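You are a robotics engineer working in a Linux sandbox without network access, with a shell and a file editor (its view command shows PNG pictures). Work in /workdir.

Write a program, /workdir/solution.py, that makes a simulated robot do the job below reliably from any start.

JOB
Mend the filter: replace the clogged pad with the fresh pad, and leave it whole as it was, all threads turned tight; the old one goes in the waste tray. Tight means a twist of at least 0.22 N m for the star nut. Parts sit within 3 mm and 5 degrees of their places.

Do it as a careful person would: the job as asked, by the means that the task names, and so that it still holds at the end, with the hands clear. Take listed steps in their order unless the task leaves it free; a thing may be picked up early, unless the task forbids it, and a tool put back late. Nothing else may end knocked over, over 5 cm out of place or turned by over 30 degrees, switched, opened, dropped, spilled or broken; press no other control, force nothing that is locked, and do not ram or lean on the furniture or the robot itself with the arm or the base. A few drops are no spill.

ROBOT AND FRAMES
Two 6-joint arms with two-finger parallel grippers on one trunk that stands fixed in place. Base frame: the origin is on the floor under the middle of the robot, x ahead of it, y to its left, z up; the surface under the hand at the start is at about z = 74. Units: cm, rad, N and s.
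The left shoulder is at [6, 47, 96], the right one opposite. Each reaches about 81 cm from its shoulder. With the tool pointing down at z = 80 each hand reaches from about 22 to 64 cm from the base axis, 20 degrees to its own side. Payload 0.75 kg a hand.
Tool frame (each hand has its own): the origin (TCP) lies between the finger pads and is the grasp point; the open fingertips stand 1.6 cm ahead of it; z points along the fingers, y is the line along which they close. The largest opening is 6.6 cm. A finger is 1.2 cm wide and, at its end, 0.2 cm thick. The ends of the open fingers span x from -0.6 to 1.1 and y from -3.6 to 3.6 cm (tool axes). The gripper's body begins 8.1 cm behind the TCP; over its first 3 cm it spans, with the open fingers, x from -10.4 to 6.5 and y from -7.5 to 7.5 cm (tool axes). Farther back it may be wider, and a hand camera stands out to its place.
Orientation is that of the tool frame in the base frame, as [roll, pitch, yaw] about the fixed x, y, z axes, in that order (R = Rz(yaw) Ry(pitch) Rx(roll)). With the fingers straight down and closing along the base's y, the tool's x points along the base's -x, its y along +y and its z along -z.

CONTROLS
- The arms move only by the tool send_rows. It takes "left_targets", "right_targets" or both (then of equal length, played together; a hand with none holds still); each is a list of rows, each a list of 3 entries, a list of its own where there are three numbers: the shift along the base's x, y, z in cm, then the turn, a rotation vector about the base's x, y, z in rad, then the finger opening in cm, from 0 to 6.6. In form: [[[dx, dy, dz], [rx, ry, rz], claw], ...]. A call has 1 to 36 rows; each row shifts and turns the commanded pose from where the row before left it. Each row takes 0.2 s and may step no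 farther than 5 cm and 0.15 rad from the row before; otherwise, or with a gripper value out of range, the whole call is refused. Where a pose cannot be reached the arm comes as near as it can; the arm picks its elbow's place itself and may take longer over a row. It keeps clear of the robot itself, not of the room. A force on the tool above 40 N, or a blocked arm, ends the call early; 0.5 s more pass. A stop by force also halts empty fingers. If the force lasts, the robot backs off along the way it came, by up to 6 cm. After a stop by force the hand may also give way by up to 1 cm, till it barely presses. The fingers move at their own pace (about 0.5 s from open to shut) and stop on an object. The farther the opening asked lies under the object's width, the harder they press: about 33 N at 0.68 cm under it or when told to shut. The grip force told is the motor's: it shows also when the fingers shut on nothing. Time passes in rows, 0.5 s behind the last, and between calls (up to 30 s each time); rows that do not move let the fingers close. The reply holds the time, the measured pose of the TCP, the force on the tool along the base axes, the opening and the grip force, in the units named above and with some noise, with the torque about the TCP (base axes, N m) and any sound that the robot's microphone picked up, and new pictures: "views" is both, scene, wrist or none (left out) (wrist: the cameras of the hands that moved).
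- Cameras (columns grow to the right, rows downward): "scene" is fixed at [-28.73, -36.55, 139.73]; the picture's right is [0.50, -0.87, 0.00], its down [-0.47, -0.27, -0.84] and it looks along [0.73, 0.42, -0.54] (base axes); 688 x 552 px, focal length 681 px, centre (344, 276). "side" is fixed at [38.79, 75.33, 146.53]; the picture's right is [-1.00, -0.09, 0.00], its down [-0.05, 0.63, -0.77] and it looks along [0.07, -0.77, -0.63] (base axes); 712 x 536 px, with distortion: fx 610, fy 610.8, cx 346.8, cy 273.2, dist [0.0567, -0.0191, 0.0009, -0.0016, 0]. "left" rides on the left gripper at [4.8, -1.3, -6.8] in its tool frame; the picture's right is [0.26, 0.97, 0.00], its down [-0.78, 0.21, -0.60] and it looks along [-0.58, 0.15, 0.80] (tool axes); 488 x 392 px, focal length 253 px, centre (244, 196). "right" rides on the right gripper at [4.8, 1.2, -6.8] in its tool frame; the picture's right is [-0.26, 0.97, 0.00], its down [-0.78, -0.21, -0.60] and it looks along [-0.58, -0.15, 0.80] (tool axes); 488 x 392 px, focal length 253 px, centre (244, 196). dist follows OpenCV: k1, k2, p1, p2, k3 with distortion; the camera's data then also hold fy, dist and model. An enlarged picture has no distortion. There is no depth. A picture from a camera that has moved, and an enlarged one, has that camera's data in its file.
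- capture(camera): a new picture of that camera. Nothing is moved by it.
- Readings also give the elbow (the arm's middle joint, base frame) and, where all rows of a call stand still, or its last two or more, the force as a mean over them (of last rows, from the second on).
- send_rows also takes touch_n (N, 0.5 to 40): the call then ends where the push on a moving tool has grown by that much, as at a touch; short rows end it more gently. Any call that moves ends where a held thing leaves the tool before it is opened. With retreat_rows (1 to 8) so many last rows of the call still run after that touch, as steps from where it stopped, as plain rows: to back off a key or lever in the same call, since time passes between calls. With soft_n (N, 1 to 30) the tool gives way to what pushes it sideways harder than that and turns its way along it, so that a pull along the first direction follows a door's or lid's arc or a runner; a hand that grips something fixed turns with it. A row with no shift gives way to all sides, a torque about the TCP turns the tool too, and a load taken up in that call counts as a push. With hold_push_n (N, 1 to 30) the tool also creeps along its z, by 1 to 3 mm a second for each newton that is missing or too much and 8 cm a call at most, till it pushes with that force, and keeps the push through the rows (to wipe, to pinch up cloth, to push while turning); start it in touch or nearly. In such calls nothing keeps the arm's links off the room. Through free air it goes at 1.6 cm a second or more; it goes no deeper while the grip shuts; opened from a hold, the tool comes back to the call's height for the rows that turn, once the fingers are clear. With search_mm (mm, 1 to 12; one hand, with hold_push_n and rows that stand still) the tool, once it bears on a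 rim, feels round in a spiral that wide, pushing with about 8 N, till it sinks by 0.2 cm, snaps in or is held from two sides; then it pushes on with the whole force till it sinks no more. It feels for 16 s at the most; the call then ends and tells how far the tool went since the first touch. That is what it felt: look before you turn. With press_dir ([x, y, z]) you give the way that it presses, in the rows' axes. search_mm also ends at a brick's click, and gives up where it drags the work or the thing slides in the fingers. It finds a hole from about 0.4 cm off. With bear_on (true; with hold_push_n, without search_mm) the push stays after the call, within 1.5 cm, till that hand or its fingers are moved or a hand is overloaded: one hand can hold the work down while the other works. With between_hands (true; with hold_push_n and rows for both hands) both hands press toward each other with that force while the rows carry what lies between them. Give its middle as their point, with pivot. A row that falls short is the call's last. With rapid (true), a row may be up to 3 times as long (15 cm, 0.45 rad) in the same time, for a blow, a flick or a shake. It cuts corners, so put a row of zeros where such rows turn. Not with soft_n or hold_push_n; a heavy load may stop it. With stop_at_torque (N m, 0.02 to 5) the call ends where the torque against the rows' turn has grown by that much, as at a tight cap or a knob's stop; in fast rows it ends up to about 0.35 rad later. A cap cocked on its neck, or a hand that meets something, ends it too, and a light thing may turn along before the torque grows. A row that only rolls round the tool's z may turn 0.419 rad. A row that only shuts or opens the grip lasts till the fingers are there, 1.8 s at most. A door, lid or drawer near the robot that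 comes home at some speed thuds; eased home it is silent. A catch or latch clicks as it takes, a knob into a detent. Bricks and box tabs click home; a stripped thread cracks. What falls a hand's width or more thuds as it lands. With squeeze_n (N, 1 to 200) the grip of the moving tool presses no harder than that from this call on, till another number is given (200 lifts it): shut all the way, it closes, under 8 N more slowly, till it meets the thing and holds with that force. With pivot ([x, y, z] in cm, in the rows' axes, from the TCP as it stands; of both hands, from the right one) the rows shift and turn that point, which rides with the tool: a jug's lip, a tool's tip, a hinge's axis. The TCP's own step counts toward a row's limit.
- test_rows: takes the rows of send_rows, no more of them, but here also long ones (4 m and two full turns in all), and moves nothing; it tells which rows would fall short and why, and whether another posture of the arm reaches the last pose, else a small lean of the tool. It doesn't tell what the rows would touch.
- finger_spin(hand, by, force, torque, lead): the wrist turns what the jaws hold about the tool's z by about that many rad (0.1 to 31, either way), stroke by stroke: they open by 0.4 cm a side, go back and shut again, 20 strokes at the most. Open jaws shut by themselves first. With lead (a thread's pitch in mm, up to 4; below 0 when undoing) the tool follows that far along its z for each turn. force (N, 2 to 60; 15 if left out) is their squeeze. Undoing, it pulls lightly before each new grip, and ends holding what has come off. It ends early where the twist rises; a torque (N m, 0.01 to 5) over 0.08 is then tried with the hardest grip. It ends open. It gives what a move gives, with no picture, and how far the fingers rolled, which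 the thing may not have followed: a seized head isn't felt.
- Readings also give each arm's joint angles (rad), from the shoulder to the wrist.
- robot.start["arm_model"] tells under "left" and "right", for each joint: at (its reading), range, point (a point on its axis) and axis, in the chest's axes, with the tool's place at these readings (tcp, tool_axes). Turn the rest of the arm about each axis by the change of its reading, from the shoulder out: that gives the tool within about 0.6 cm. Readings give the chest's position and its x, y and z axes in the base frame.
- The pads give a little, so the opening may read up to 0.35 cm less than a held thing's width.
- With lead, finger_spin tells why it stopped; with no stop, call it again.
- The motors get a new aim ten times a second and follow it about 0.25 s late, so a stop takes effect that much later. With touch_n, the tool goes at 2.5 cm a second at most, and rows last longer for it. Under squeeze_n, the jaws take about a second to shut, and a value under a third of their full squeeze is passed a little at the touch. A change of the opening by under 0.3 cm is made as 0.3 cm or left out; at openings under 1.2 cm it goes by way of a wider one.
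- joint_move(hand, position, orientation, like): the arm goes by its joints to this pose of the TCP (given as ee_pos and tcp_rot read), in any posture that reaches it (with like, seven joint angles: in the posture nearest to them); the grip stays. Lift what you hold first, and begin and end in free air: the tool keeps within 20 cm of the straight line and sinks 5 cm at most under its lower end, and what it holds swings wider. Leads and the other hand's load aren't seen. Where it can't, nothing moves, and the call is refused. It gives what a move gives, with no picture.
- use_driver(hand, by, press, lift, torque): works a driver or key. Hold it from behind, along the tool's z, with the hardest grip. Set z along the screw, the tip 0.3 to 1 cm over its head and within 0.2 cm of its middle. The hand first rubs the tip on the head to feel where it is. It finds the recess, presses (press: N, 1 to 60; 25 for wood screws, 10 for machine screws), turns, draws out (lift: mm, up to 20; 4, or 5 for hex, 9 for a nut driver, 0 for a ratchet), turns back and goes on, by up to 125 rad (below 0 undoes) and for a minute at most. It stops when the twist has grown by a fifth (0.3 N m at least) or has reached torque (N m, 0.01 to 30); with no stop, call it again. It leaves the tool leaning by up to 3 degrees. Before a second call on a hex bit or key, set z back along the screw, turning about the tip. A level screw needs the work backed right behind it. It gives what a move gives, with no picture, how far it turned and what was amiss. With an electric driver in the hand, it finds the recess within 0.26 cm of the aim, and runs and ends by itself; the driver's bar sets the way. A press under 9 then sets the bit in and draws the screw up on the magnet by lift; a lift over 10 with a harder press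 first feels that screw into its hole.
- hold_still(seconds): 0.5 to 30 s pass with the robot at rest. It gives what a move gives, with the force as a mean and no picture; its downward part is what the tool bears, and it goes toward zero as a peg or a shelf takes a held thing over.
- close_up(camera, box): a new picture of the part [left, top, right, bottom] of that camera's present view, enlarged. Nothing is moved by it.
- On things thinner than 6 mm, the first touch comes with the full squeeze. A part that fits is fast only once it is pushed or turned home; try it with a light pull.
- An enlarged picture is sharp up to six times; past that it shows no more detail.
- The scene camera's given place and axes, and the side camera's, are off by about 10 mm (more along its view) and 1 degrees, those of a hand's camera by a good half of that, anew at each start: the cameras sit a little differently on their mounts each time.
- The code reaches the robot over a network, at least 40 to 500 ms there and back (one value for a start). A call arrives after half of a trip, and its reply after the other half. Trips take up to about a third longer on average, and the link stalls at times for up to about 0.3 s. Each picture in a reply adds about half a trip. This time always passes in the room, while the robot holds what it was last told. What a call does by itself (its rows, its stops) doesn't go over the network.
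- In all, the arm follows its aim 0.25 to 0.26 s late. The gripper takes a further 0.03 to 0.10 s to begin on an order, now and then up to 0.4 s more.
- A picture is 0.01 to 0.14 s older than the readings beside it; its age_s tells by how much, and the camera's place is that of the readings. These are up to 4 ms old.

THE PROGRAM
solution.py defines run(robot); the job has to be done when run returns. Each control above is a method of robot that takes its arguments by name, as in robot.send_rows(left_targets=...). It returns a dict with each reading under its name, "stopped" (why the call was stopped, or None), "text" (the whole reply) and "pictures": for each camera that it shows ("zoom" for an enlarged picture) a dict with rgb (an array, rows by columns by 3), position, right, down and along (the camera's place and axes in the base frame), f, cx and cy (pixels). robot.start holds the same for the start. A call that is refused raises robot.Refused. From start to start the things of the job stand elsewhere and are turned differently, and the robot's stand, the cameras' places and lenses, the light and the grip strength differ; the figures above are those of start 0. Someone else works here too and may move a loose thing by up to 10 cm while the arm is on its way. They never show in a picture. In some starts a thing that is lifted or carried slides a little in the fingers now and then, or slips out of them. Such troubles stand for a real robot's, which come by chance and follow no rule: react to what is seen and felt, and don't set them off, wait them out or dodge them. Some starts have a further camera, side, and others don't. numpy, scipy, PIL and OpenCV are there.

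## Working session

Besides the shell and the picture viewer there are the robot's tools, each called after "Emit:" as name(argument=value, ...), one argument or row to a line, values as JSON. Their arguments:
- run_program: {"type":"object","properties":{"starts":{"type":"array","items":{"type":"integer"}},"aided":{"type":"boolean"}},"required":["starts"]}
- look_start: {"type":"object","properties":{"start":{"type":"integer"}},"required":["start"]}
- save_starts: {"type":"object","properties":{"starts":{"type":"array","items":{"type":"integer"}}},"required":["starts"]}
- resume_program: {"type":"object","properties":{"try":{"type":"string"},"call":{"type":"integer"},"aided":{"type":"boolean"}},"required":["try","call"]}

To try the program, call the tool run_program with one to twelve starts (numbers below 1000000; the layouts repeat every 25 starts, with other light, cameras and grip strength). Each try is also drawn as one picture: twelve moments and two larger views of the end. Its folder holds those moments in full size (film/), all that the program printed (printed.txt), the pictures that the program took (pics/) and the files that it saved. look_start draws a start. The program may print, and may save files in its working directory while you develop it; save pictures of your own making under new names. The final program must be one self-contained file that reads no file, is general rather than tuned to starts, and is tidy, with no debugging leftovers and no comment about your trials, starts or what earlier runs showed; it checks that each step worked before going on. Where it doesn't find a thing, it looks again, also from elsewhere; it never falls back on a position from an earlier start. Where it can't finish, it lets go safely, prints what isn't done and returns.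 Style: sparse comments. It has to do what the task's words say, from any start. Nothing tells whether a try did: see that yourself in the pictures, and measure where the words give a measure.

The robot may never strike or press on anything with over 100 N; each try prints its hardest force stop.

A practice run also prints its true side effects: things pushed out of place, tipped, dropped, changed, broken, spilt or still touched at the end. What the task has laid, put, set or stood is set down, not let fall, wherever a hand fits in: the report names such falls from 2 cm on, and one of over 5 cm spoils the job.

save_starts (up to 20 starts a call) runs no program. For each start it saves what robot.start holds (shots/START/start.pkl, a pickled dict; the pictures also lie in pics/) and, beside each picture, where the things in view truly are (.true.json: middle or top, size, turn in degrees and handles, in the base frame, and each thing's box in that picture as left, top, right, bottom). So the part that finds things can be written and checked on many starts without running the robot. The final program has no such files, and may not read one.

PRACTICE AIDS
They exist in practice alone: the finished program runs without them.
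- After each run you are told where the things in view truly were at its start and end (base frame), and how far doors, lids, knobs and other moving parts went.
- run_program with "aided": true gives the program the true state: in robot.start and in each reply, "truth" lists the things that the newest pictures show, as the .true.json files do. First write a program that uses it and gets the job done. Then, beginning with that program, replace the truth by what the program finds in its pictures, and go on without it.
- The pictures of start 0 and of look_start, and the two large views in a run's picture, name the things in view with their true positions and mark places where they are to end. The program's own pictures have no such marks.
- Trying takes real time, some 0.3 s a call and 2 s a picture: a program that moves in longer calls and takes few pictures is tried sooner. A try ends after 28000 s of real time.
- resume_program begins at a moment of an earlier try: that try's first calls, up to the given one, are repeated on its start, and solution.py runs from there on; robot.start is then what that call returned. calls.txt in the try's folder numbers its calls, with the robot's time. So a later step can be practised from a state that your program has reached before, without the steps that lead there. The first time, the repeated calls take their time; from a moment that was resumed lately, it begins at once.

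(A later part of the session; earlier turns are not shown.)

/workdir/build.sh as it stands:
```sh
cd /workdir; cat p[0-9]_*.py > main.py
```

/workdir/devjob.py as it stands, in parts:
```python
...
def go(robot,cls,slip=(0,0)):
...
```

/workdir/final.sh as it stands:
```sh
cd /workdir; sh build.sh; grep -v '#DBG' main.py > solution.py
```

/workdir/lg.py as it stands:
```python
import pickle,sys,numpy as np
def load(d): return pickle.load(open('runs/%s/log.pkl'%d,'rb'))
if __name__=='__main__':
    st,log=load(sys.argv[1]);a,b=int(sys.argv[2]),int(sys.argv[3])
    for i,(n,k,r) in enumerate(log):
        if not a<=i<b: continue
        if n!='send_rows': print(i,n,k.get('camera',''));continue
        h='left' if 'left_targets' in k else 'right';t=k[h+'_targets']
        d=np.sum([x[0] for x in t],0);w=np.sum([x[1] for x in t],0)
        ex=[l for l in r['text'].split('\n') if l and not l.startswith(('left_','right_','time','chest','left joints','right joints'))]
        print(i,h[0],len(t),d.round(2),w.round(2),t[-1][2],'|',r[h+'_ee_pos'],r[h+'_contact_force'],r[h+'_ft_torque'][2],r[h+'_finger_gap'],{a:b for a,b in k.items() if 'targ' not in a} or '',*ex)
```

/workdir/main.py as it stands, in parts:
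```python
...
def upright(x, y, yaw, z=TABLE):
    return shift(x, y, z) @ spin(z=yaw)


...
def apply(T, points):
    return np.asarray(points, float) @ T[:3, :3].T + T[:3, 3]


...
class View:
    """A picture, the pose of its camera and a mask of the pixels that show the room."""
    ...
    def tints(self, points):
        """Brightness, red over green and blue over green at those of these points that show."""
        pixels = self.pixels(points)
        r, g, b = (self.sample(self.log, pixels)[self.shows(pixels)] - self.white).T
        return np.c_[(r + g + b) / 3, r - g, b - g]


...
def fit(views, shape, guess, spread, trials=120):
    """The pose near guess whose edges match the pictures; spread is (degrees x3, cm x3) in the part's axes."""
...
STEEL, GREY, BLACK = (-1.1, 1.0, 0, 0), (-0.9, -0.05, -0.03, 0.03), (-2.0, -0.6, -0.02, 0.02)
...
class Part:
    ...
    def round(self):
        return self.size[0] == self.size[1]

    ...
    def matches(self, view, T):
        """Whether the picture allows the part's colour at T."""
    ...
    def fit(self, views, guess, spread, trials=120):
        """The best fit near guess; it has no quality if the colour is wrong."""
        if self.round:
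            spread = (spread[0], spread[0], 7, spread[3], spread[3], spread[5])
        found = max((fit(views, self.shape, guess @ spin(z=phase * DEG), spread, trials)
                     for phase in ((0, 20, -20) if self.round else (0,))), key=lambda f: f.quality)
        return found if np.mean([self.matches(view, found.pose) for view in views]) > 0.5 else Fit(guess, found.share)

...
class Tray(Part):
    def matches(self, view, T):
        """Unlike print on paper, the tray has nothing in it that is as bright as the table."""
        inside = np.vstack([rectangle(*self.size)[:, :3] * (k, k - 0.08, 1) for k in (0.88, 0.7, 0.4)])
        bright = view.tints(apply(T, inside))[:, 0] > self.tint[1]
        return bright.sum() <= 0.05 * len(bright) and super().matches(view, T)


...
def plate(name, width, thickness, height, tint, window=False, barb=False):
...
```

```bash
cd /workdir; ls runs/024_start51 runs/024_start51/pics | head -150; tail -60 runs/024_start51/calls.txt | cut -c1-200
```

```text
runs/024_start51:
calls.txt
film
film.png
pics
printed.txt
solution.py

runs/024_start51/pics:
000_left.json
000_left.png
000_right.json
000_right.png
000_scene.json
000_scene.png
000_side.json
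000_side.png
006_scene.json
006_scene.png
008_left.json
008_left.png
011_left.json
011_left.png
012_zoom.json
012_zoom.png
015_left.json
015_left.png
018_left.json
018_left.png
020_left.json
020_left.png
023_left.json
023_left.png
026_left.json
026_left.png
029_scene.json
029_scene.png
031_right.json
031_right.png
034_right.json
034_right.png
035_zoom.json
035_zoom.png
038_right.json
038_right.png
041_right.json
041_right.png
043_right.json
043_right.png
046_right.json
046_right.png
049_right.json
049_right.png
052_scene.json
052_scene.png
054_right.json
054_right.png
058_left.json
058_left.png
061_left.json
061_left.png
064_left.json
064_left.png
068_left.json
068_left.png
081_left.json
081_left.png
090_left.json
090_left.png
100_left.json
100_left.png
108_left.json
108_left.png
117_left.json
117_left.png
126_left.json
126_left.png
135_left.json
135_left.png
144_left.json
144_left.png
148_left.json
148_left.png
155_left.json
155_left.png
157_left.json
157_left.png
163_left.json
163_left.png
171_left.json
171_left.png
179_left.json
179_left.png
187_left.json
187_left.png
195_left.json
195_left.png
203_left.json
203_left.png
210_left.json
210_left.png
220_left.json
220_left.png
228_left.json
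228_left.png
230_left.json
230_left.png
237_left.json
237_left.png
242_left.json
242_left.png
248_left.json
248_left.png
250_left.json
250_left.png
258_left.json
258_left.png
260_left.json
260_left.png
267_left.json
267_left.png
269_left.json
269_left.png
275_left.json
275_left.png
283_left.json
283_left.png
289_left.json
289_left.png
291_left.json
291_left.png
298_left.json
298_left.png
300_left.json
300_left.png
306_left.json
306_left.png
309_left.json
309_left.png
317_left.json
317_left.png
319_left.json
319_left.png
326_left.json
326_left.png
328_left.json
328_left.png
338_right.json
338_right.png
340_right.json
566 1430.1 s capture
567 1433.1 s send_rows
568 1433.5 s capture
569 1437.7 s send_rows
570 1438.1 s capture
571 1444.9 s send_rows
572 1445.3 s capture
573 1472.0 s send_rows
574 1472.4 s capture
575 1476.5 s send_rows
576 1476.9 s capture
577 1483.7 s send_rows
578 1484.0 s capture
579 1513.3 s send_rows
580 1513.7 s capture
581 1516.7 s send_rows
582 1517.0 s capture
583 1521.2 s send_rows
584 1521.5 s capture
585 1528.4 s send_rows
586 1528.7 s capture
587 1556.0 s send_rows
588 1556.3 s capture
589 1560.6 s send_rows
590 1561.0 s capture
591 1567.8 s send_rows
592 1568.2 s capture
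593 1598.5 s send_rows
594 1598.9 s capture
595 1602.3 s send_rows
596 1602.6 s capture
597 1606.8 s send_rows
598 1607.2 s capture
599 1614.0 s send_rows
600 1614.3 s capture
601 1644.0 s send_rows
602 1644.3 s capture
603 1648.5 s send_rows
604 1648.9 s capture
605 1655.7 s send_rows
606 1656.1 s capture
607 1688.2 s send_rows
608 1688.5 s capture
609 1691.7 s send_rows
610 1692.1 s capture
611 1696.3 s send_rows
612 1696.6 s capture
613 1703.4 s send_rows
614 1703.7 s capture
615 1730.4 s send_rows
616 1730.8 s capture
617 1735.0 s send_rows
618 1735.3 s capture
619 1742.1 s send_rows
620 1742.5 s capture
621 1765.3 s send_rows
622 1766.4 s joint_move
623 1767.8 s send_rows
624 1768.9 s joint_move
625 1771.8 s send_rows
```

View /workdir/runs/024_start51/film.png

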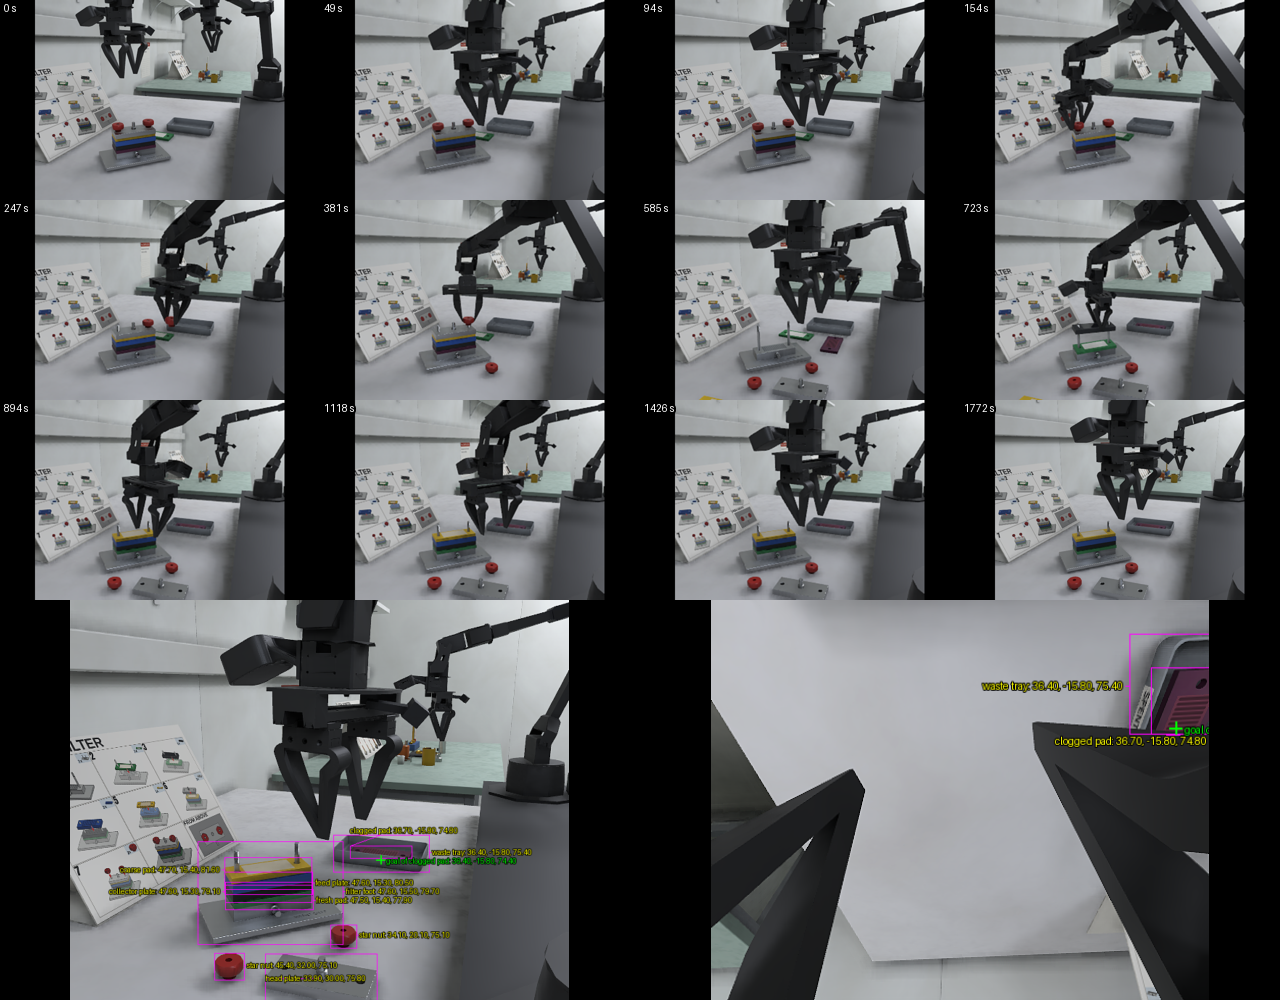

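```bash
cd /workdir; ls runs/024_start51/pics/*.png | sed 's/.*\///' | tail -90 | tr '\n' ' '; sed -n 470,530p runs/024_start51/calls.txt | tr '\n' ';'; cat mont.py; cat ov.py; cat devjob.py
```

```text
438_left.png 440_left.png 447_left.png 455_left.png 457_left.png 459_left.png 467_left.png 473_left.png 485_left.png 487_left.png 489_left.png 495_left.png 497_left.png 499_left.png 513_left.png 515_left.png 517_left.png 523_left.png 525_left.png 527_left.png 529_left.png 531_left.png 534_left.png 536_left.png 538_scene.png 540_left.png 542_left.png 544_left.png 546_left.png 549_left.png 551_left.png 553_left.png 555_left.png 557_left.png 560_left.png 562_left.png 564_left.png 566_left.png 569_left.png 571_left.png 573_left.png 575_left.png 577_left.png 579_left.png 581_left.png 584_left.png 586_left.png 588_left.png 591_left.png 594_left.png 596_left.png 598_left.png 601_left.png 604_left.png 607_left.png 610_left.png 612_left.png 614_left.png 616_left.png 618_left.png 620_left.png 622_left.png 626_right.png 628_right.png 630_right.png 632_right.png 634_right.png 636_right.png 638_right.png 641_right.png 643_right.png 645_right.png 647_right.png 649_right.png 651_right.png 653_right.png 656_right.png 658_right.png 660_right.png 662_right.png 664_right.png 666_right.png 668_right.png 671_right.png 673_right.png 675_right.png 677_right.png 679_right.png 681_right.png 683_right.png 470 866.7 s send_rows;471 867.0 s capture;472 869.8 s send_rows;473 870.2 s capture;474 874.4 s send_rows;475 874.7 s capture;476 881.6 s send_rows;477 881.9 s capture;478 889.8 s send_rows;479 890.1 s capture;480 894.4 s send_rows;481 894.7 s capture;482 901.5 s send_rows;483 901.8 s capture;484 935.4 s send_rows;485 935.7 s capture;486 938.4 s send_rows;487 938.7 s capture;488 942.9 s send_rows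;489 943.2 s capture;490 950.1 s send_rows;491 950.4 s capture;492 984.7 s send_rows;493 985.1 s capture;494 989.2 s send_rows;495 989.5 s capture;496 996.3 s send_rows;497 996.6 s capture;498 1027.2 s send_rows;499 1027.6 s capture;500 1030.8 s send_rows;501 1031.1 s capture;502 1035.3 s send_rows;503 1035.6 s capture;504 1042.5 s send_rows;505 1042.8 s capture;506 1071.8 s send_rows;507 1072.1 s capture;508 1076.5 s send_rows;509 1076.8 s capture;510 1083.6 s send_rows;511 1083.9 s capture;512 1118.1 s send_rows;513 1118.5 s capture;514 1122.7 s send_rows;515 1123.0 s capture;516 1129.9 s send_rows;517 1130.2 s capture;518 1161.9 s send_rows;519 1162.2 s capture;520 1165.2 s send_rows;521 1165.5 s capture;522 1169.7 s send_rows;523 1170.1 s capture;524 1176.9 s send_rows;525 1177.2 s capture;526 1210.9 s send_rows;527 1211.3 s capture;528 1215.5 s send_rows;529 1215.8 s capture;530 1222.6 s send_rows;import cv2,glob,numpy as np,sys
def mont(ims,cols=3,h=392,out='/workdir/pics/a.png'):
    ims=[cv2.resize(i,None,fx=h/i.shape[0],fy=h/i.shape[0],interpolation=cv2.INTER_AREA if h<i.shape[0] else cv2.INTER_CUBIC) for i in ims]
    rows=[np.hstack(ims[i:i+cols]) for i in range(0,len(ims),cols)]
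    w=max(r.shape[1] for r in rows)
    cv2.imwrite(out,np.vstack([np.pad(r,((0,0),(0,w-r.shape[1]),(0,0))) for r in rows]))
if __name__=='__main__':
    fs=sys.argv[3:];ims=[]
    for f in fs:
        i=cv2.imread(f);cv2.putText(i,f.split('/')[-1][:-4],(5,18),0,0.55,(255,0,255),1);ims.append(i)
    mont(ims,int(sys.argv[1]),int(sys.argv[2]))
"""ov.py RUN cols h fit#... : overlays"""
import sys,pickle
from devjob import *
from mont import mont
from lg import load
def view_of(log,f):
    pics=log[f[1]][2]['pictures'];v=View(list(pics.values())[0],f[2]);v.tool=f[3];v.clear=np.unpackbits(f[4]).reshape(v.clear.shape);return v
if __name__=='__main__':
    d=sys.argv[1];st,log=load(d);fits=pickle.load(open(f'runs/{d}/fits.pkl','rb'));ims=[]
    for a in sys.argv[4:]:
        if a[0]=='c':
            im=list(log[int(a[1:])][2]['pictures'].values())[0]['rgb'][...,::-1].copy();im=cv2.resize(im,None,fx=2,fy=2,interpolation=cv2.INTER_CUBIC);t=a
        else:
            f=fits[int(a)-1];im=draw(view_of(log,f),f[5],f[7]);t='%s %s %.2f'%(a,f[0],f[8])
        cv2.putText(im,t,(5,30),0,1,(255,0,255),2);ims.append(im)
    mont(ims,int(sys.argv[2]),int(sys.argv[3]))
import main
from main import *
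from dev import *
import traceback,sys
STATE={}
_fit=main.fit
def logged_fit(views,shape,guess,spread,trials=120):
    f=_fit(views,shape,guess,spread,trials);robot=STATE['robot'];fr=sys._getframe(1);names=[];part=None
    while fr and len(names)<2:
        n=fr.f_code.co_name
        if n=='fit':part=fr.f_locals['self']
        elif n[0]!='<' and n not in('w','best_fit'):names.append(n)
        fr=fr.f_back
    tag=names[0]+' '+(part.name if part else '-');view=views[-1]
    d=step_between(guess,f.pose);ok=part is None or part.matches(view,f.pose)
    if len(views)>1 and f.quality<.5:return f
    robot.fits.append((tag,max(i for i,l in enumerate(robot.log) if l[0]=='capture' and l[1]['camera']!='scene'),view.camera,view.tool,np.packbits(view.clear),shape,guess,f.pose,f.quality))
    print('  fit#%d c%d %s q%.2f s%.0f v%.2f'%(len(robot.fits),len(robot.log),tag,f.quality,f.support,f.share),(d[:3]/DEG).round(1),d[3:].round(2),'' if ok else 'TINT',*([f.pose[:3,3].round(1),'tilt %.0f'%(tilt_of(f.pose)/DEG)] if len(views)>1 else []))
    return f
class Dev(Job):
    def recover(s):
        print('   !! c%d'%len(s.robot.log),[r['stopped'] for n,k,r in s.robot.log if n=='send_rows'][-1],[l for n,k,r in s.robot.log[-3:] for l in r['text'].split('\n') if 'ound' in l or 'reach' in l])
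        for x in s.robot.capture(camera='scene').get('truth',[]):
            if 'centre' in x and 'leaf' not in x['name']:print('      ',x['name'],x['centre'],x['yaw'],x['tilt'])
        Job.recover(s)
    def fallen_guesses(s,views,part,centre):
        seen=[[x for x in r.get('truth',[]) if x['name']==part.name] for n,k,r in s.robot.log[-8:] if n=='capture']
        s.robot.surveys.append(dict(call=len(s.robot.log),views=[(v.rgb,v.f,v.centre,v.camera,np.packbits(v.clear)) for v in views],name=part.name,centre=centre,foot=s.foot.pose,stack=[s.things.index(p) for p in s.stack],lost=[s.things.index(p) for p in s.lost],index=s.things.index(part),poses=[p.pose for p in s.things],truth=sum(seen,[])))
        return Job.fallen_guesses(s,views,part,centre)
    def survey(s,arm,part,place,again=True):
        r=Job.survey(s,arm,part,place,again)
        print('   survey#%d ->'%len(s.robot.surveys),r,apply(part.pose,(0,0,part.size[2]/2)).round(1),'tilt %.0f'%(tilt_of(part.pose)/DEG),'stack' if part in s.stack else '',{str((x['centre'],x['tilt'])) for x in s.robot.surveys[-1]['truth']})
        return r
def traced(cls):
    for n in ('pick','lift','put','thread','unscrew','screw_down','calibrate','bring_near','find','sight_studs','recover','discard','turn_up','drag_clear','survey','give_up'):
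        if not hasattr(cls,n):continue
        def w(s,*a,_f=getattr(cls,n),_n=n,**k):
            print(_n,'c%d'%len(s.robot.log),*[getattr(x,'name',getattr(x,'hand',x[:3,3].round(1) if isinstance(x,np.ndarray) and x.ndim==2 else '')) for x in a])
            s.robot.stage(s,_n)
            return _f(s,*a,**k)
        setattr(cls,n,w)
traced(Dev)
def go(robot,cls,slip=(0,0)):
    import io,contextlib
    robot=Proxy(robot,slip);robot.fits=[];robot.surveys=[];out=io.StringIO();STATE['robot']=robot;main.fit=logged_fit;main.Job=cls
    try:
        with contextlib.redirect_stdout(out):
            try: main.run(robot)
            except Exception: print('Crash',traceback.format_exc()[-900:])
    finally:
        main.Job=Job
        open('trace.txt','w').write(out.getvalue())
        print(' | '.join(l.replace('Trying again: the ','').replace(' slipped out of the fingers',' slip')[:45] for l in out.getvalue().split('\n') if l[:1].isupper() or 'Error' in l)[-330:])
        robot.dump();pickle.dump(robot.fits,open('fits.pkl','wb'));pickle.dump(robot.surveys,open('surveys.pkl','wb'))
def seeded(stack,discarded,run):
    class S(Dev):
        def __init__(s,robot):
            st0=pickle.load(open('/workdir/runs/%s/log.pkl'%run,'rb'))[0]
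            robot.start={**st0,**robot.hold_still(seconds=.5),'pictures':{c:robot.capture(camera=c)['pictures'][c] for c in('left','right')}}
            robot.start['truth']=[]
            Dev.__init__(s,robot);T={}
            for x in robot.start.get('truth',[])+sum((robot.capture(camera=c).get('truth',[]) for c in('scene','left','right')),[]):
                if 'centre' in x:T[x['name'],tuple(np.round(x['centre']))if x['name']=='star nut' else 0]=x
            nuts=list(s.nuts);f=T['filter foot',0];s.foot.pose=upright(*f['centre'][:2],f['yaw']*DEG);st=[]
            for (n,_),x in T.items():
                P=upright(*x['centre'][:2],x['yaw']*DEG)
                if n=='star nut':
                    p=min(nuts,key=lambda p:apart(s.foot.pose@p.seat,P));nuts.remove(p)
                    if apart(s.foot.pose@p.seat,P)<.5:st.append(p)
                    elif x['tilt']>5:s.lost.append(p)
                else:p=next((p for p in s.things if p.name==n),None)
                if p:p.pose=P
            s.restack(st+[p for p in s.things if p.name.split()[0] in stack])
            s.lost=[s.foot]+[p for p in s.lost if p.round or p.pose is None];s.discarded=discarded;s.within_reach=True
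            if discarded:
                for p in (s.tray,s.clogged):
                    if p.pose is None:p.pose=upright(57,-20,0)
                s.lost=[p for p in s.lost if p is not s.tray]
        def step(s):
            s.n=getattr(s,'n',0)+1
            return s.n<=STATE['steps'] and Dev.step(s)
    return S
```

```bash
cd /workdir; P=runs/024_start51/pics; python3 mont.py 3 392 $P/250_left.png $P/523_left.png $P/525_left.png $P/527_left.png $P/529_left.png $P/531_left.png $P/534_left.png $P/536_left.png $P/540_left.png; cat $P/525_left.json
```

```text
{"position": [38.53, 22.54, 104.59], "right": [0.3453, 0.9383, 0.0179], "down": [0.7536, -0.2887, 0.5906], "along": [0.5594, -0.1905, -0.8067], "f": 252.8, "cx": 244.0, "cy": 196.0, "age_s": 0.043}
```

View /workdir/pics/a.png

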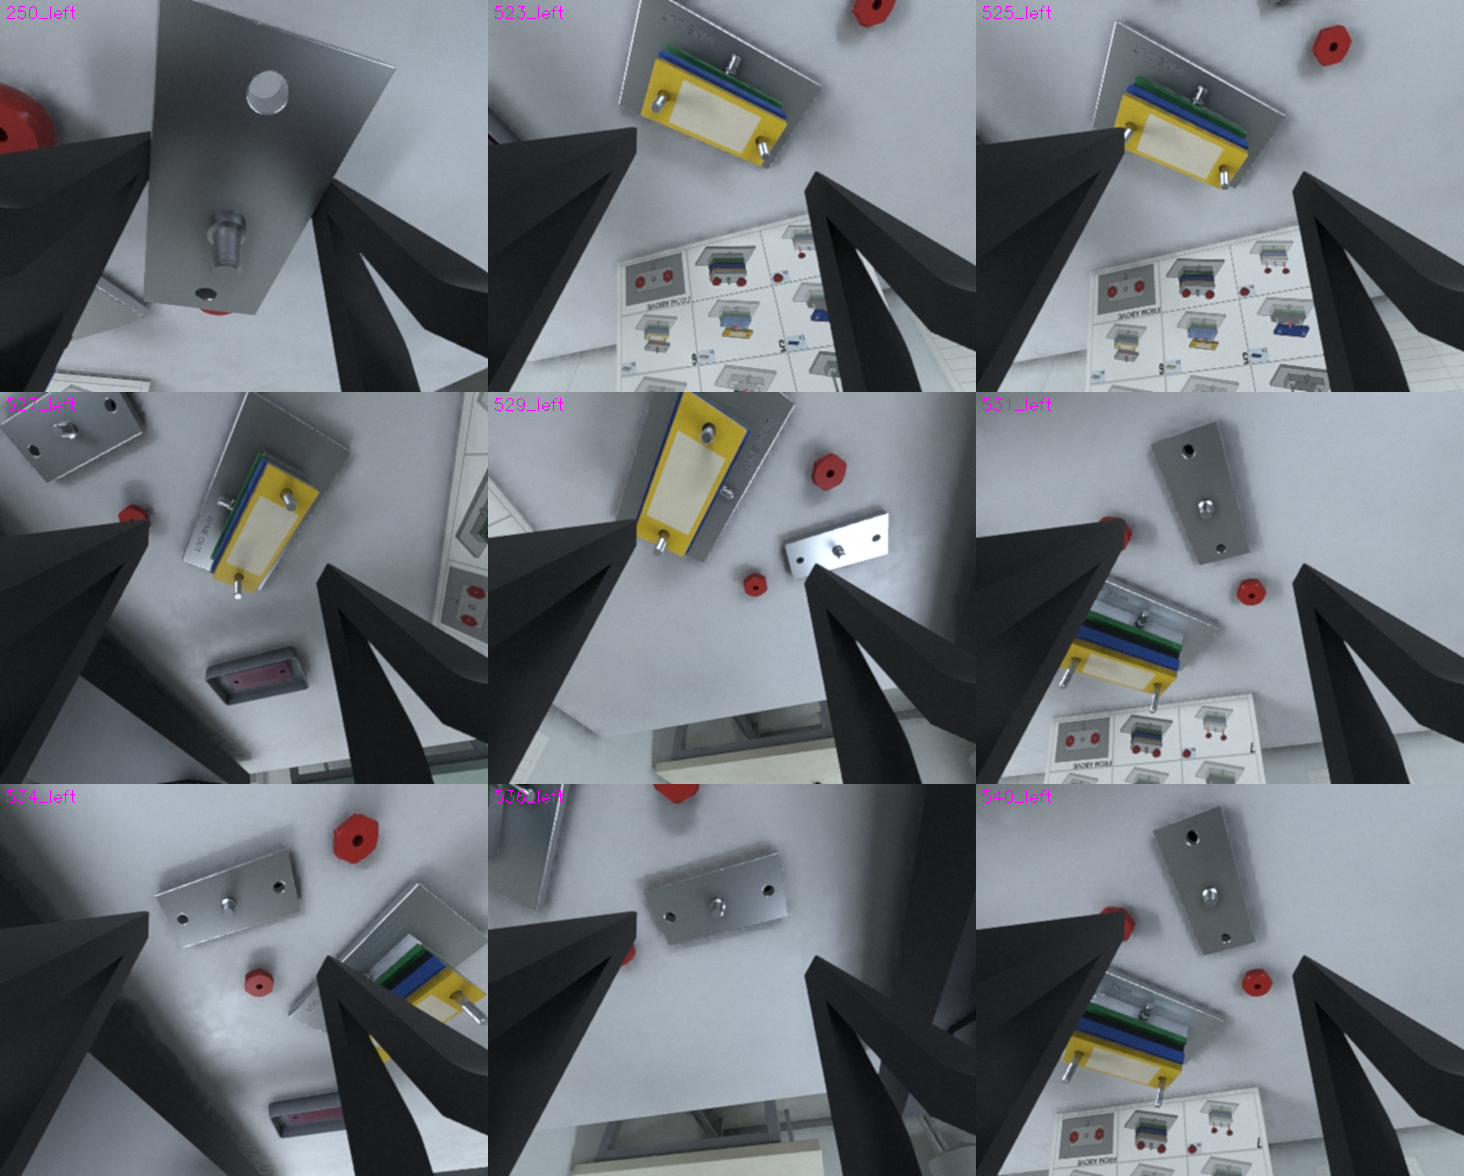

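```bash
cd /workdir; cat > t11.py <<'EOF'
from main import *
import json,sys
def pic(path):
    j=json.load(open(path+'.json'));j['rgb']=cv2.imread(path+'.png')[...,::-1].copy();return j
if __name__=='__main__':
    head=plate('head plate',5.8,1.4,8.1,STEEL,barb=True)
    for n in ('521','531','534','536','540','542','544'):
        try:v=View(pic(f'runs/024_start51/pics/{n}_left'))
        except Exception as e:continue
        f=fit([v],head.shape,upright(33.9,30,np.pi),(4,4,5,1.5,1.5,1),600)
        points = np.array([(x, y, 1) for x in (-0.46, -0.34, 0.34, 0.46) for y in (-0.3, -0.17, 0.17, 0.3)])*head.size
        t=v.tints(apply(f.pose,points))
        print(n,round(f.quality,2),round(f.share,2),np.median(t,0).round(3),head.matches(v,f.pose),np.exp(v.white)-20)
EOF
python3 t11.py; ls runs/024_start51/pics/5[0-3]*png
```

```text
531 0.58 1.0 [-0.546 -0.012 -0.016] True [165.63927 174.9306  183.97072]
534 0.55 1.0 [-0.279 -0.011 -0.009] True [151.6524  159.57411 168.11183]
536 0.43 1.0 [-0.369 -0.02   0.004] True [150.99567 159.4614  168.14944]
540 0.61 1.0 [-0.547 -0.008 -0.015] True [159.9668  168.8435  177.52606]
542 0.56 1.0 [-0.297 -0.013 -0.007] True [155.45886 163.6268  172.44492]
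544 0.47 1.0 [-0.324 -0.02   0.004] True [146.28397 154.58025 162.98967]
runs/024_start51/pics/513_left.png
runs/024_start51/pics/515_left.png
runs/024_start51/pics/517_left.png
runs/024_start51/pics/523_left.png
runs/024_start51/pics/525_left.png
runs/024_start51/pics/527_left.png
runs/024_start51/pics/529_left.png
runs/024_start51/pics/531_left.png
runs/024_start51/pics/534_left.png
runs/024_start51/pics/536_left.png
runs/024_start51/pics/538_scene.png
```

```bash
cd /workdir; P=runs/024_start51/pics; python3 mont.py 3 392 $P/242_left.png $P/248_left.png $P/487_left.png $P/495_left.png $P/497_left.png $P/499_left.png $P/513_left.png $P/515_left.png $P/517_left.png; sed -n 440,480p runs/024_start51/calls.txt | tr '\n' ';'
```

```text
440 820.7 s send_rows;441 822.6 s send_rows;442 823.7 s send_rows;443 825.5 s send_rows;444 825.8 s capture;445 831.1 s send_rows;446 831.4 s capture;447 833.1 s send_rows;448 833.4 s capture;449 836.2 s send_rows;450 838.2 s send_rows;451 840.4 s send_rows;452 842.1 s send_rows;453 843.1 s send_rows;454 845.0 s send_rows;455 846.9 s send_rows;456 847.2 s test_rows;457 847.5 s test_rows;458 847.9 s test_rows;459 848.3 s test_rows;460 850.9 s send_rows;461 851.3 s capture;462 855.6 s send_rows;463 855.9 s capture;464 859.0 s send_rows;465 859.3 s capture;466 861.3 s send_rows;467 862.4 s joint_move;468 863.8 s send_rows;469 864.9 s joint_move;470 866.7 s send_rows;471 867.0 s capture;472 869.8 s send_rows;473 870.2 s capture;474 874.4 s send_rows;475 874.7 s capture;476 881.6 s send_rows;477 881.9 s capture;478 889.8 s send_rows;479 890.1 s capture;480 894.4 s send_rows;
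```

View /workdir/pics/a.png

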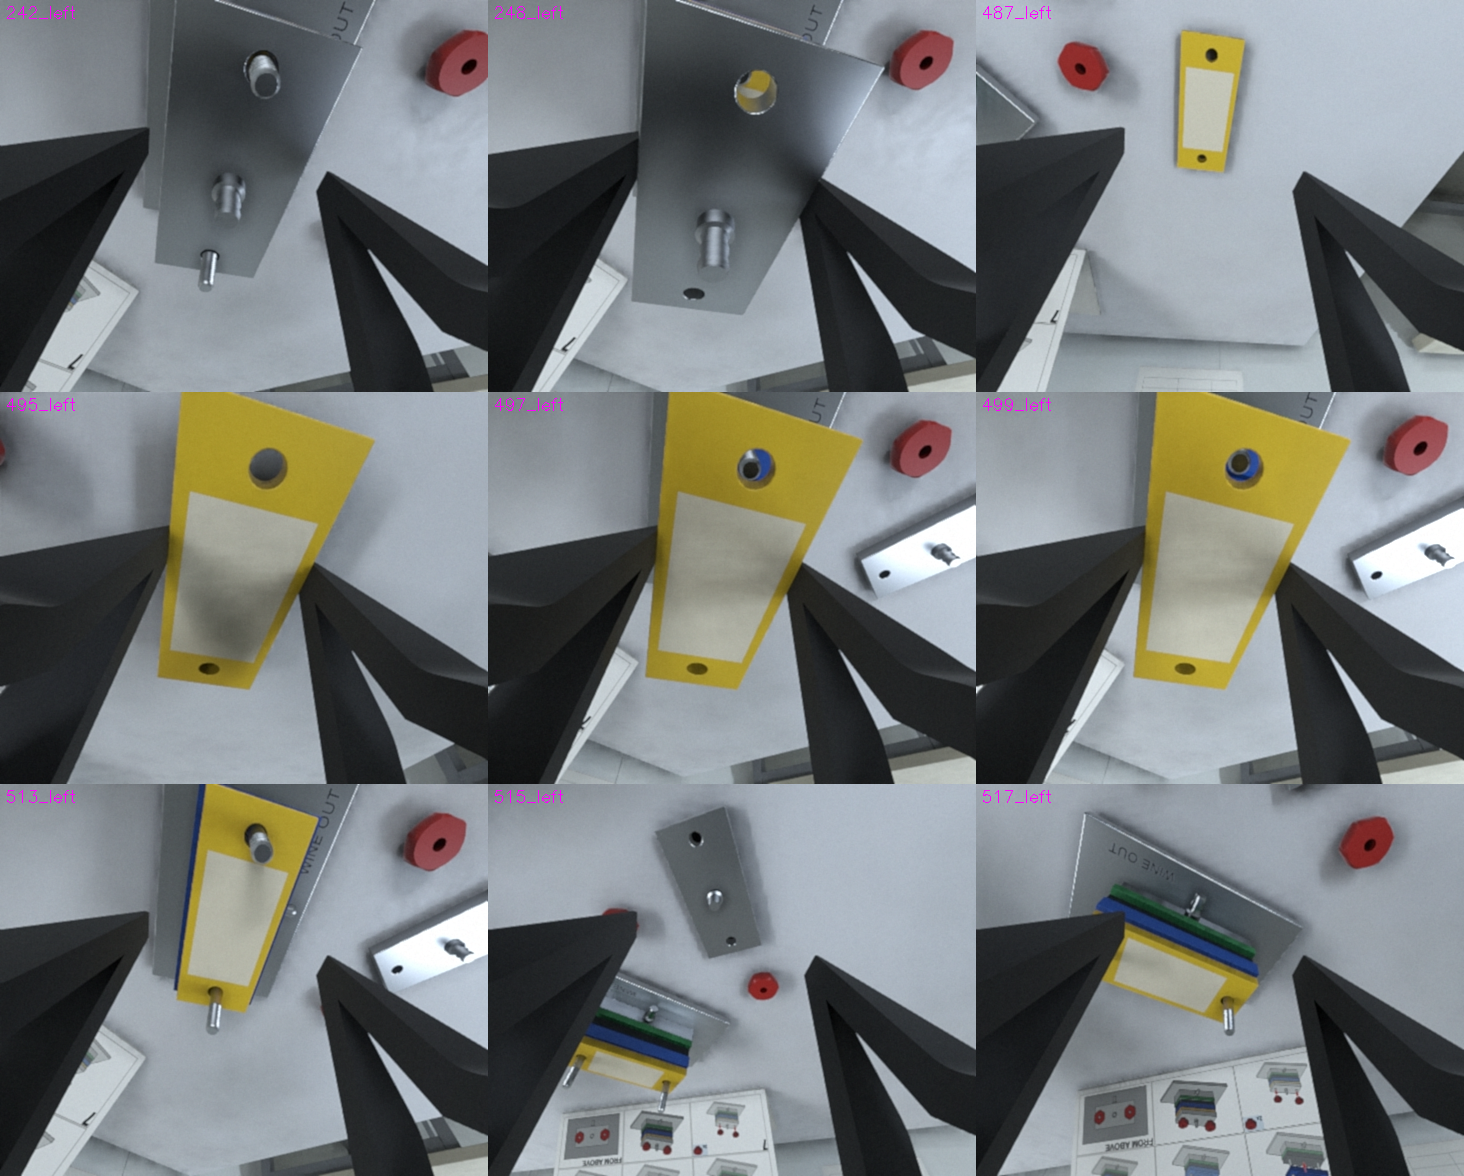

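```bash
cd /workdir; cat > devsol.py <<'EOF'
import sys; sys.path.insert(0,'/workdir')
from devjob import *
def run(robot): go(robot,Dev)
EOF
cp devsol.py solution.py; cat dev.py
```

```text
import pickle,numpy as np,cv2,time
np.set_printoptions(precision=2,suppress=True,linewidth=200)
class Proxy:
    def __init__(s,r,slip=(0,0)):
        s.r=r;s.start=r.start;s.Refused=r.Refused;s.log=[];s.slip=slip;s.left=None;s.rng=np.random.default_rng(int(abs(sum(r.start['left_ee_pos'])+sum(r.start['right_ee_pos']))*1000));s.job=None;s.calm=0
    def stage(s,job,n):
        s.job=job
        if n=='lift':
            part=[a.load for a in job.arms if a.load][0];s.left=None;s.calm-=1
            if s.calm<=0 and s.rng.random()<s.slip[part.round]:s.left=int(s.rng.integers(3,60));s.calm=3
    def __getattr__(s,n):
        def f(**k):
            arm=s.job and next((a for a in s.job.arms if a.load),None)
            if n=='send_rows' and s.left is not None and arm and k[arm.hand+'_targets'][0][2]==0:
                key=arm.hand+'_targets';rows=k[key]
                if s.left<len(rows):
                    z=[0,0,0];k={key:(rows[:s.left]+[[a,b,6.6] for a,b,c in rows[s.left:s.left+2]])[-36:]};s.left=None
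                    s.log.append((n,k,s.r.send_rows(**k)));k={key:[[z,z,6.6]]*2+[[z,z,0]]*4}
                    rep=dict(s.r.send_rows(**k),stopped='INJECTED');s.log.append((n,k,rep));return rep
                s.left-=len(rows)
            elif n=='send_rows':s.left=None
            rep=getattr(s.r,n)(**k);s.log.append((n,k,rep));return rep
        return f
    def dump(s): pickle.dump((s.start,s.log),open('log.pkl','wb'))
    def truth(s,*names):
        t=s.capture(camera='scene').get('truth',[])
        return [(x['name'][:6],x.get('centre'),x['yaw'],x.get('tilt')) for x in t if x['name'].startswith(names)]
    def off(s,name):
        t=s.capture(camera='scene').get('truth',[]);f=[x for x in t if x['name']=='filter foot'];p=[x for x in t if x['name']==name]
        if not f or not p:return None
        f=f[0];p=max(p,key=lambda x:x['centre'][2]);c=np.array(f['centre'][:2])
        if name=='star nut':
            h=4.8*np.array([np.cos(np.radians(f['yaw'])),np.sin(np.radians(f['yaw']))]);c=min((c+h,c-h),key=lambda c:np.linalg.norm(c-p['centre'][:2]))
        return (c-p['centre'][:2]).round(2),(f['yaw']-p['yaw']+90)%180-90,p['foot_top_z'][0]
def draw(v,shape,T,k=2,img=None,col=(0,255,255)):
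    from main import apply,inv
    if img is None:
        img=cv2.resize(v.rgb[...,::-1],None,fx=k,fy=k,interpolation=cv2.INTER_CUBIC)
        m=cv2.resize(v.clear,None,fx=k,fy=k,interpolation=cv2.INTER_NEAREST)==0;img[m,0]=img[m,0]//2+60
    P,_=shape.seen_from(apply(inv(T),v.camera[:3,3]))
    for u in v.pixels(apply(T,P)):
        if np.abs(u).max()<5000: cv2.circle(img,tuple(((u+.5)*k-.5).round().astype(int)),2,col,-1)
    return img
```

Emit:
run_program(
  starts=[51,52,54,56],
  aided=true,
)

```text
start 51: the program ran to its end; ended at 1380 s after 756 calls; force stops 0; side effects: none; picture: runs/025_start51/film.png
truly, at the start (base frame, cm): filter foot middle [47.8, 15.2, 79.7], turned -138.0 degrees; fresh pad middle [47.3, -3.9, 74.4], turned -5.0 degrees; collector plate middle [47.8, 15.2, 79.1], turned -138.0 degrees; feed plate middle [47.8, 15.2, 80.5], turned -138.0 degrees; coarse pad middle [47.8, 15.2, 81.6], turned -138.0 degrees; head plate middle [47.8, 15.2, 83.9], turned -138.0 degrees; star nut middle [51.4, 18.3, 84.6], turned -138.0 degrees; star nut middle [44.2, 12.0, 84.6], turned -138.0 degrees; clogged pad middle [47.8, 15.2, 77.9], turned -138.0 degrees; scrap top [36.4, -15.8, 74.4], turned -1.0 degrees; waste tray middle [36.4, -15.8, 75.4], turned -1.0 degrees
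truly, at the end (base frame, cm): filter foot middle [47.6, 15.3, 79.7], turned -139.0 degrees; fresh pad middle [47.6, 15.2, 77.9], turned 41.0 degrees; collector plate middle [47.6, 15.2, 79.1], turned -139.0 degrees; feed plate middle [47.6, 15.3, 80.5], turned -139.0 degrees; coarse pad middle [47.6, 15.3, 81.6], turned -139.0 degrees; head plate middle [47.5, 15.3, 83.9], turned -139.0 degrees; star nut middle [51.2, 18.5, 84.6], turned 45.0 degrees; star nut middle [44.0, 12.2, 84.6], turned -66.0 degrees; clogged pad middle [36.8, -15.6, 74.8], turned -1.0 degrees; scrap top [36.4, -15.9, 74.4], turned -1.0 degrees; waste tray middle [36.4, -15.9, 75.4], turned -1.0 degrees
The filter has the fresh pad and tight nuts;

start 52: the program ran to its end; ended at 140 s after 77 calls; force stops 0; side effects: none; picture: runs/025_start52/film.png
truly, at the start (base frame, cm): filter foot middle [46.4, 10.3, 79.7], turned -78.0 degrees; fresh pad middle [21.8, -4.8, 74.4], turned 153.0 degrees; collector plate middle [46.4, 10.3, 79.1], turned -78.0 degrees; feed plate middle [46.4, 10.3, 80.5], turned -78.0 degrees; coarse pad middle [46.4, 10.3, 81.6], turned -78.0 degrees; head plate middle [46.4, 10.3, 83.9], turned -78.0 degrees; star nut middle [45.4, 15.0, 84.6], turned -78.0 degrees; star nut middle [47.5, 5.7, 84.6], turned -78.0 degrees; clogged pad middle [46.4, 10.3, 77.9], turned -78.0 degrees; scrap top [47.1, -17.2, 74.4], turned 92.0 degrees; waste tray middle [47.1, -17.2, 75.4], turned 92.0 degrees
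truly, at the end (base frame, cm): filter foot middle [46.4, 10.3, 79.7], turned -78.0 degrees; fresh pad middle [21.8, -4.8, 74.4], turned 153.0 degrees; collector plate middle [46.4, 10.3, 79.1], turned -78.0 degrees; feed plate middle [46.4, 10.3, 80.5], turned -78.0 degrees; coarse pad middle [46.4, 10.3, 81.6], turned -78.0 degrees; head plate middle [46.4, 10.3, 83.9], turned -78.0 degrees; star nut middle [45.4, 15.0, 84.6], turned -78.0 degrees; star nut middle [47.5, 5.7, 84.6], turned -78.0 degrees; clogged pad middle [46.4, 10.3, 77.9], turned -78.0 degrees; scrap top [47.1, -17.2, 74.4], turned 92.0 degrees; waste tray middle [47.1, -17.2, 75.4], turned 92.0 degrees
Giving up: the fresh pad is nowhere to be see | Not done: the clogged pad is not in the waste

start 54: the program ran to its end; ended at 1197 s after 877 calls; force stops 0; side effects: none; picture: runs/025_start54/film.png
truly, at the start (base frame, cm): filter foot middle [38.3, 6.8, 79.7], turned -97.0 degrees; fresh pad middle [30.0, -21.7, 74.4], turned -72.0 degrees; collector plate middle [38.3, 6.8, 79.1], turned -97.0 degrees; feed plate middle [38.3, 6.8, 80.5], turned -97.0 degrees; coarse pad middle [38.3, 6.8, 81.6], turned -97.0 degrees; head plate middle [38.3, 6.8, 83.9], turned -97.0 degrees; star nut middle [38.9, 11.6, 84.6], turned -97.0 degrees; star nut middle [37.7, 2.1, 84.6], turned -97.0 degrees; clogged pad middle [38.3, 6.8, 77.9], turned -97.0 degrees; scrap top [52.0, -20.0, 74.4], turned -90.0 degrees; waste tray middle [52.0, -20.0, 75.4], turned -90.0 degrees; filter leaflet middle [71.9, 17.0, 87.3], turned -89.0 degrees
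truly, at the end (base frame, cm): filter foot middle [38.3, 6.8, 79.7], turned -97.0 degrees; fresh pad middle [38.4, 6.9, 77.9], turned -97.0 degrees; collector plate middle [38.2, 6.9, 79.1], turned -97.0 degrees; feed plate middle [38.3, 6.9, 80.5], turned -98.0 degrees; coarse pad middle [38.4, 6.9, 81.6], turned -97.0 degrees; head plate middle [38.3, 6.9, 83.9], turned -97.0 degrees; star nut middle [38.9, 11.6, 84.6], turned 27.0 degrees; star nut middle [37.7, 2.1, 84.6], turned -47.0 degrees; clogged pad middle [51.8, -20.2, 74.8], turned 90.0 degrees; scrap top [51.6, -20.0, 74.4], turned -91.0 degrees; waste tray middle [51.6, -20.0, 75.4], turned -91.0 degrees
The filter has the fresh pad and tight nuts;

start 56: the program ran to its end; ended at 1784 s after 1039 calls; force stops 0; side effects: none; picture: runs/025_start56/film.png
truly, at the start (base frame, cm): filter foot middle [49.6, 16.3, 79.7], turned -110.0 degrees; fresh pad middle [33.2, -18.0, 74.4], turned 10.0 degrees; collector plate middle [49.6, 16.3, 79.1], turned -110.0 degrees; feed plate middle [49.6, 16.3, 80.5], turned -110.0 degrees; coarse pad middle [49.6, 16.3, 81.6], turned -110.0 degrees; head plate middle [49.6, 16.3, 83.9], turned -110.0 degrees; star nut middle [51.2, 20.8, 84.6], turned -110.0 degrees; star nut middle [48.0, 11.8, 84.6], turned -110.0 degrees; clogged pad middle [49.6, 16.3, 77.9], turned -110.0 degrees; scrap top [57.0, -20.0, 74.4], turned -90.0 degrees; waste tray middle [57.0, -20.0, 75.4], turned -90.0 degrees
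truly, at the end (base frame, cm): filter foot middle [49.5, 16.4, 79.7], turned -110.0 degrees; fresh pad middle [49.5, 16.5, 77.9], turned 70.0 degrees; collector plate middle [49.5, 16.3, 79.1], turned -110.0 degrees; feed plate middle [49.5, 16.5, 80.5], turned -110.0 degrees; coarse pad middle [49.6, 16.4, 81.6], turned -110.0 degrees; head plate middle [49.6, 16.5, 83.9], turned -110.0 degrees; star nut middle [51.1, 20.9, 84.6], turned 11.0 degrees; star nut middle [47.9, 11.9, 84.6], turned 68.0 degrees; clogged pad middle [56.5, -19.9, 74.8], turned -90.0 degrees; scrap top [56.6, -20.0, 74.4], turned -90.0 degrees; waste tray middle [56.6, -20.0, 75.4], turned -90.0 degrees
collector plate does not go on. | The filter has the fresh pad and tight nuts;
```

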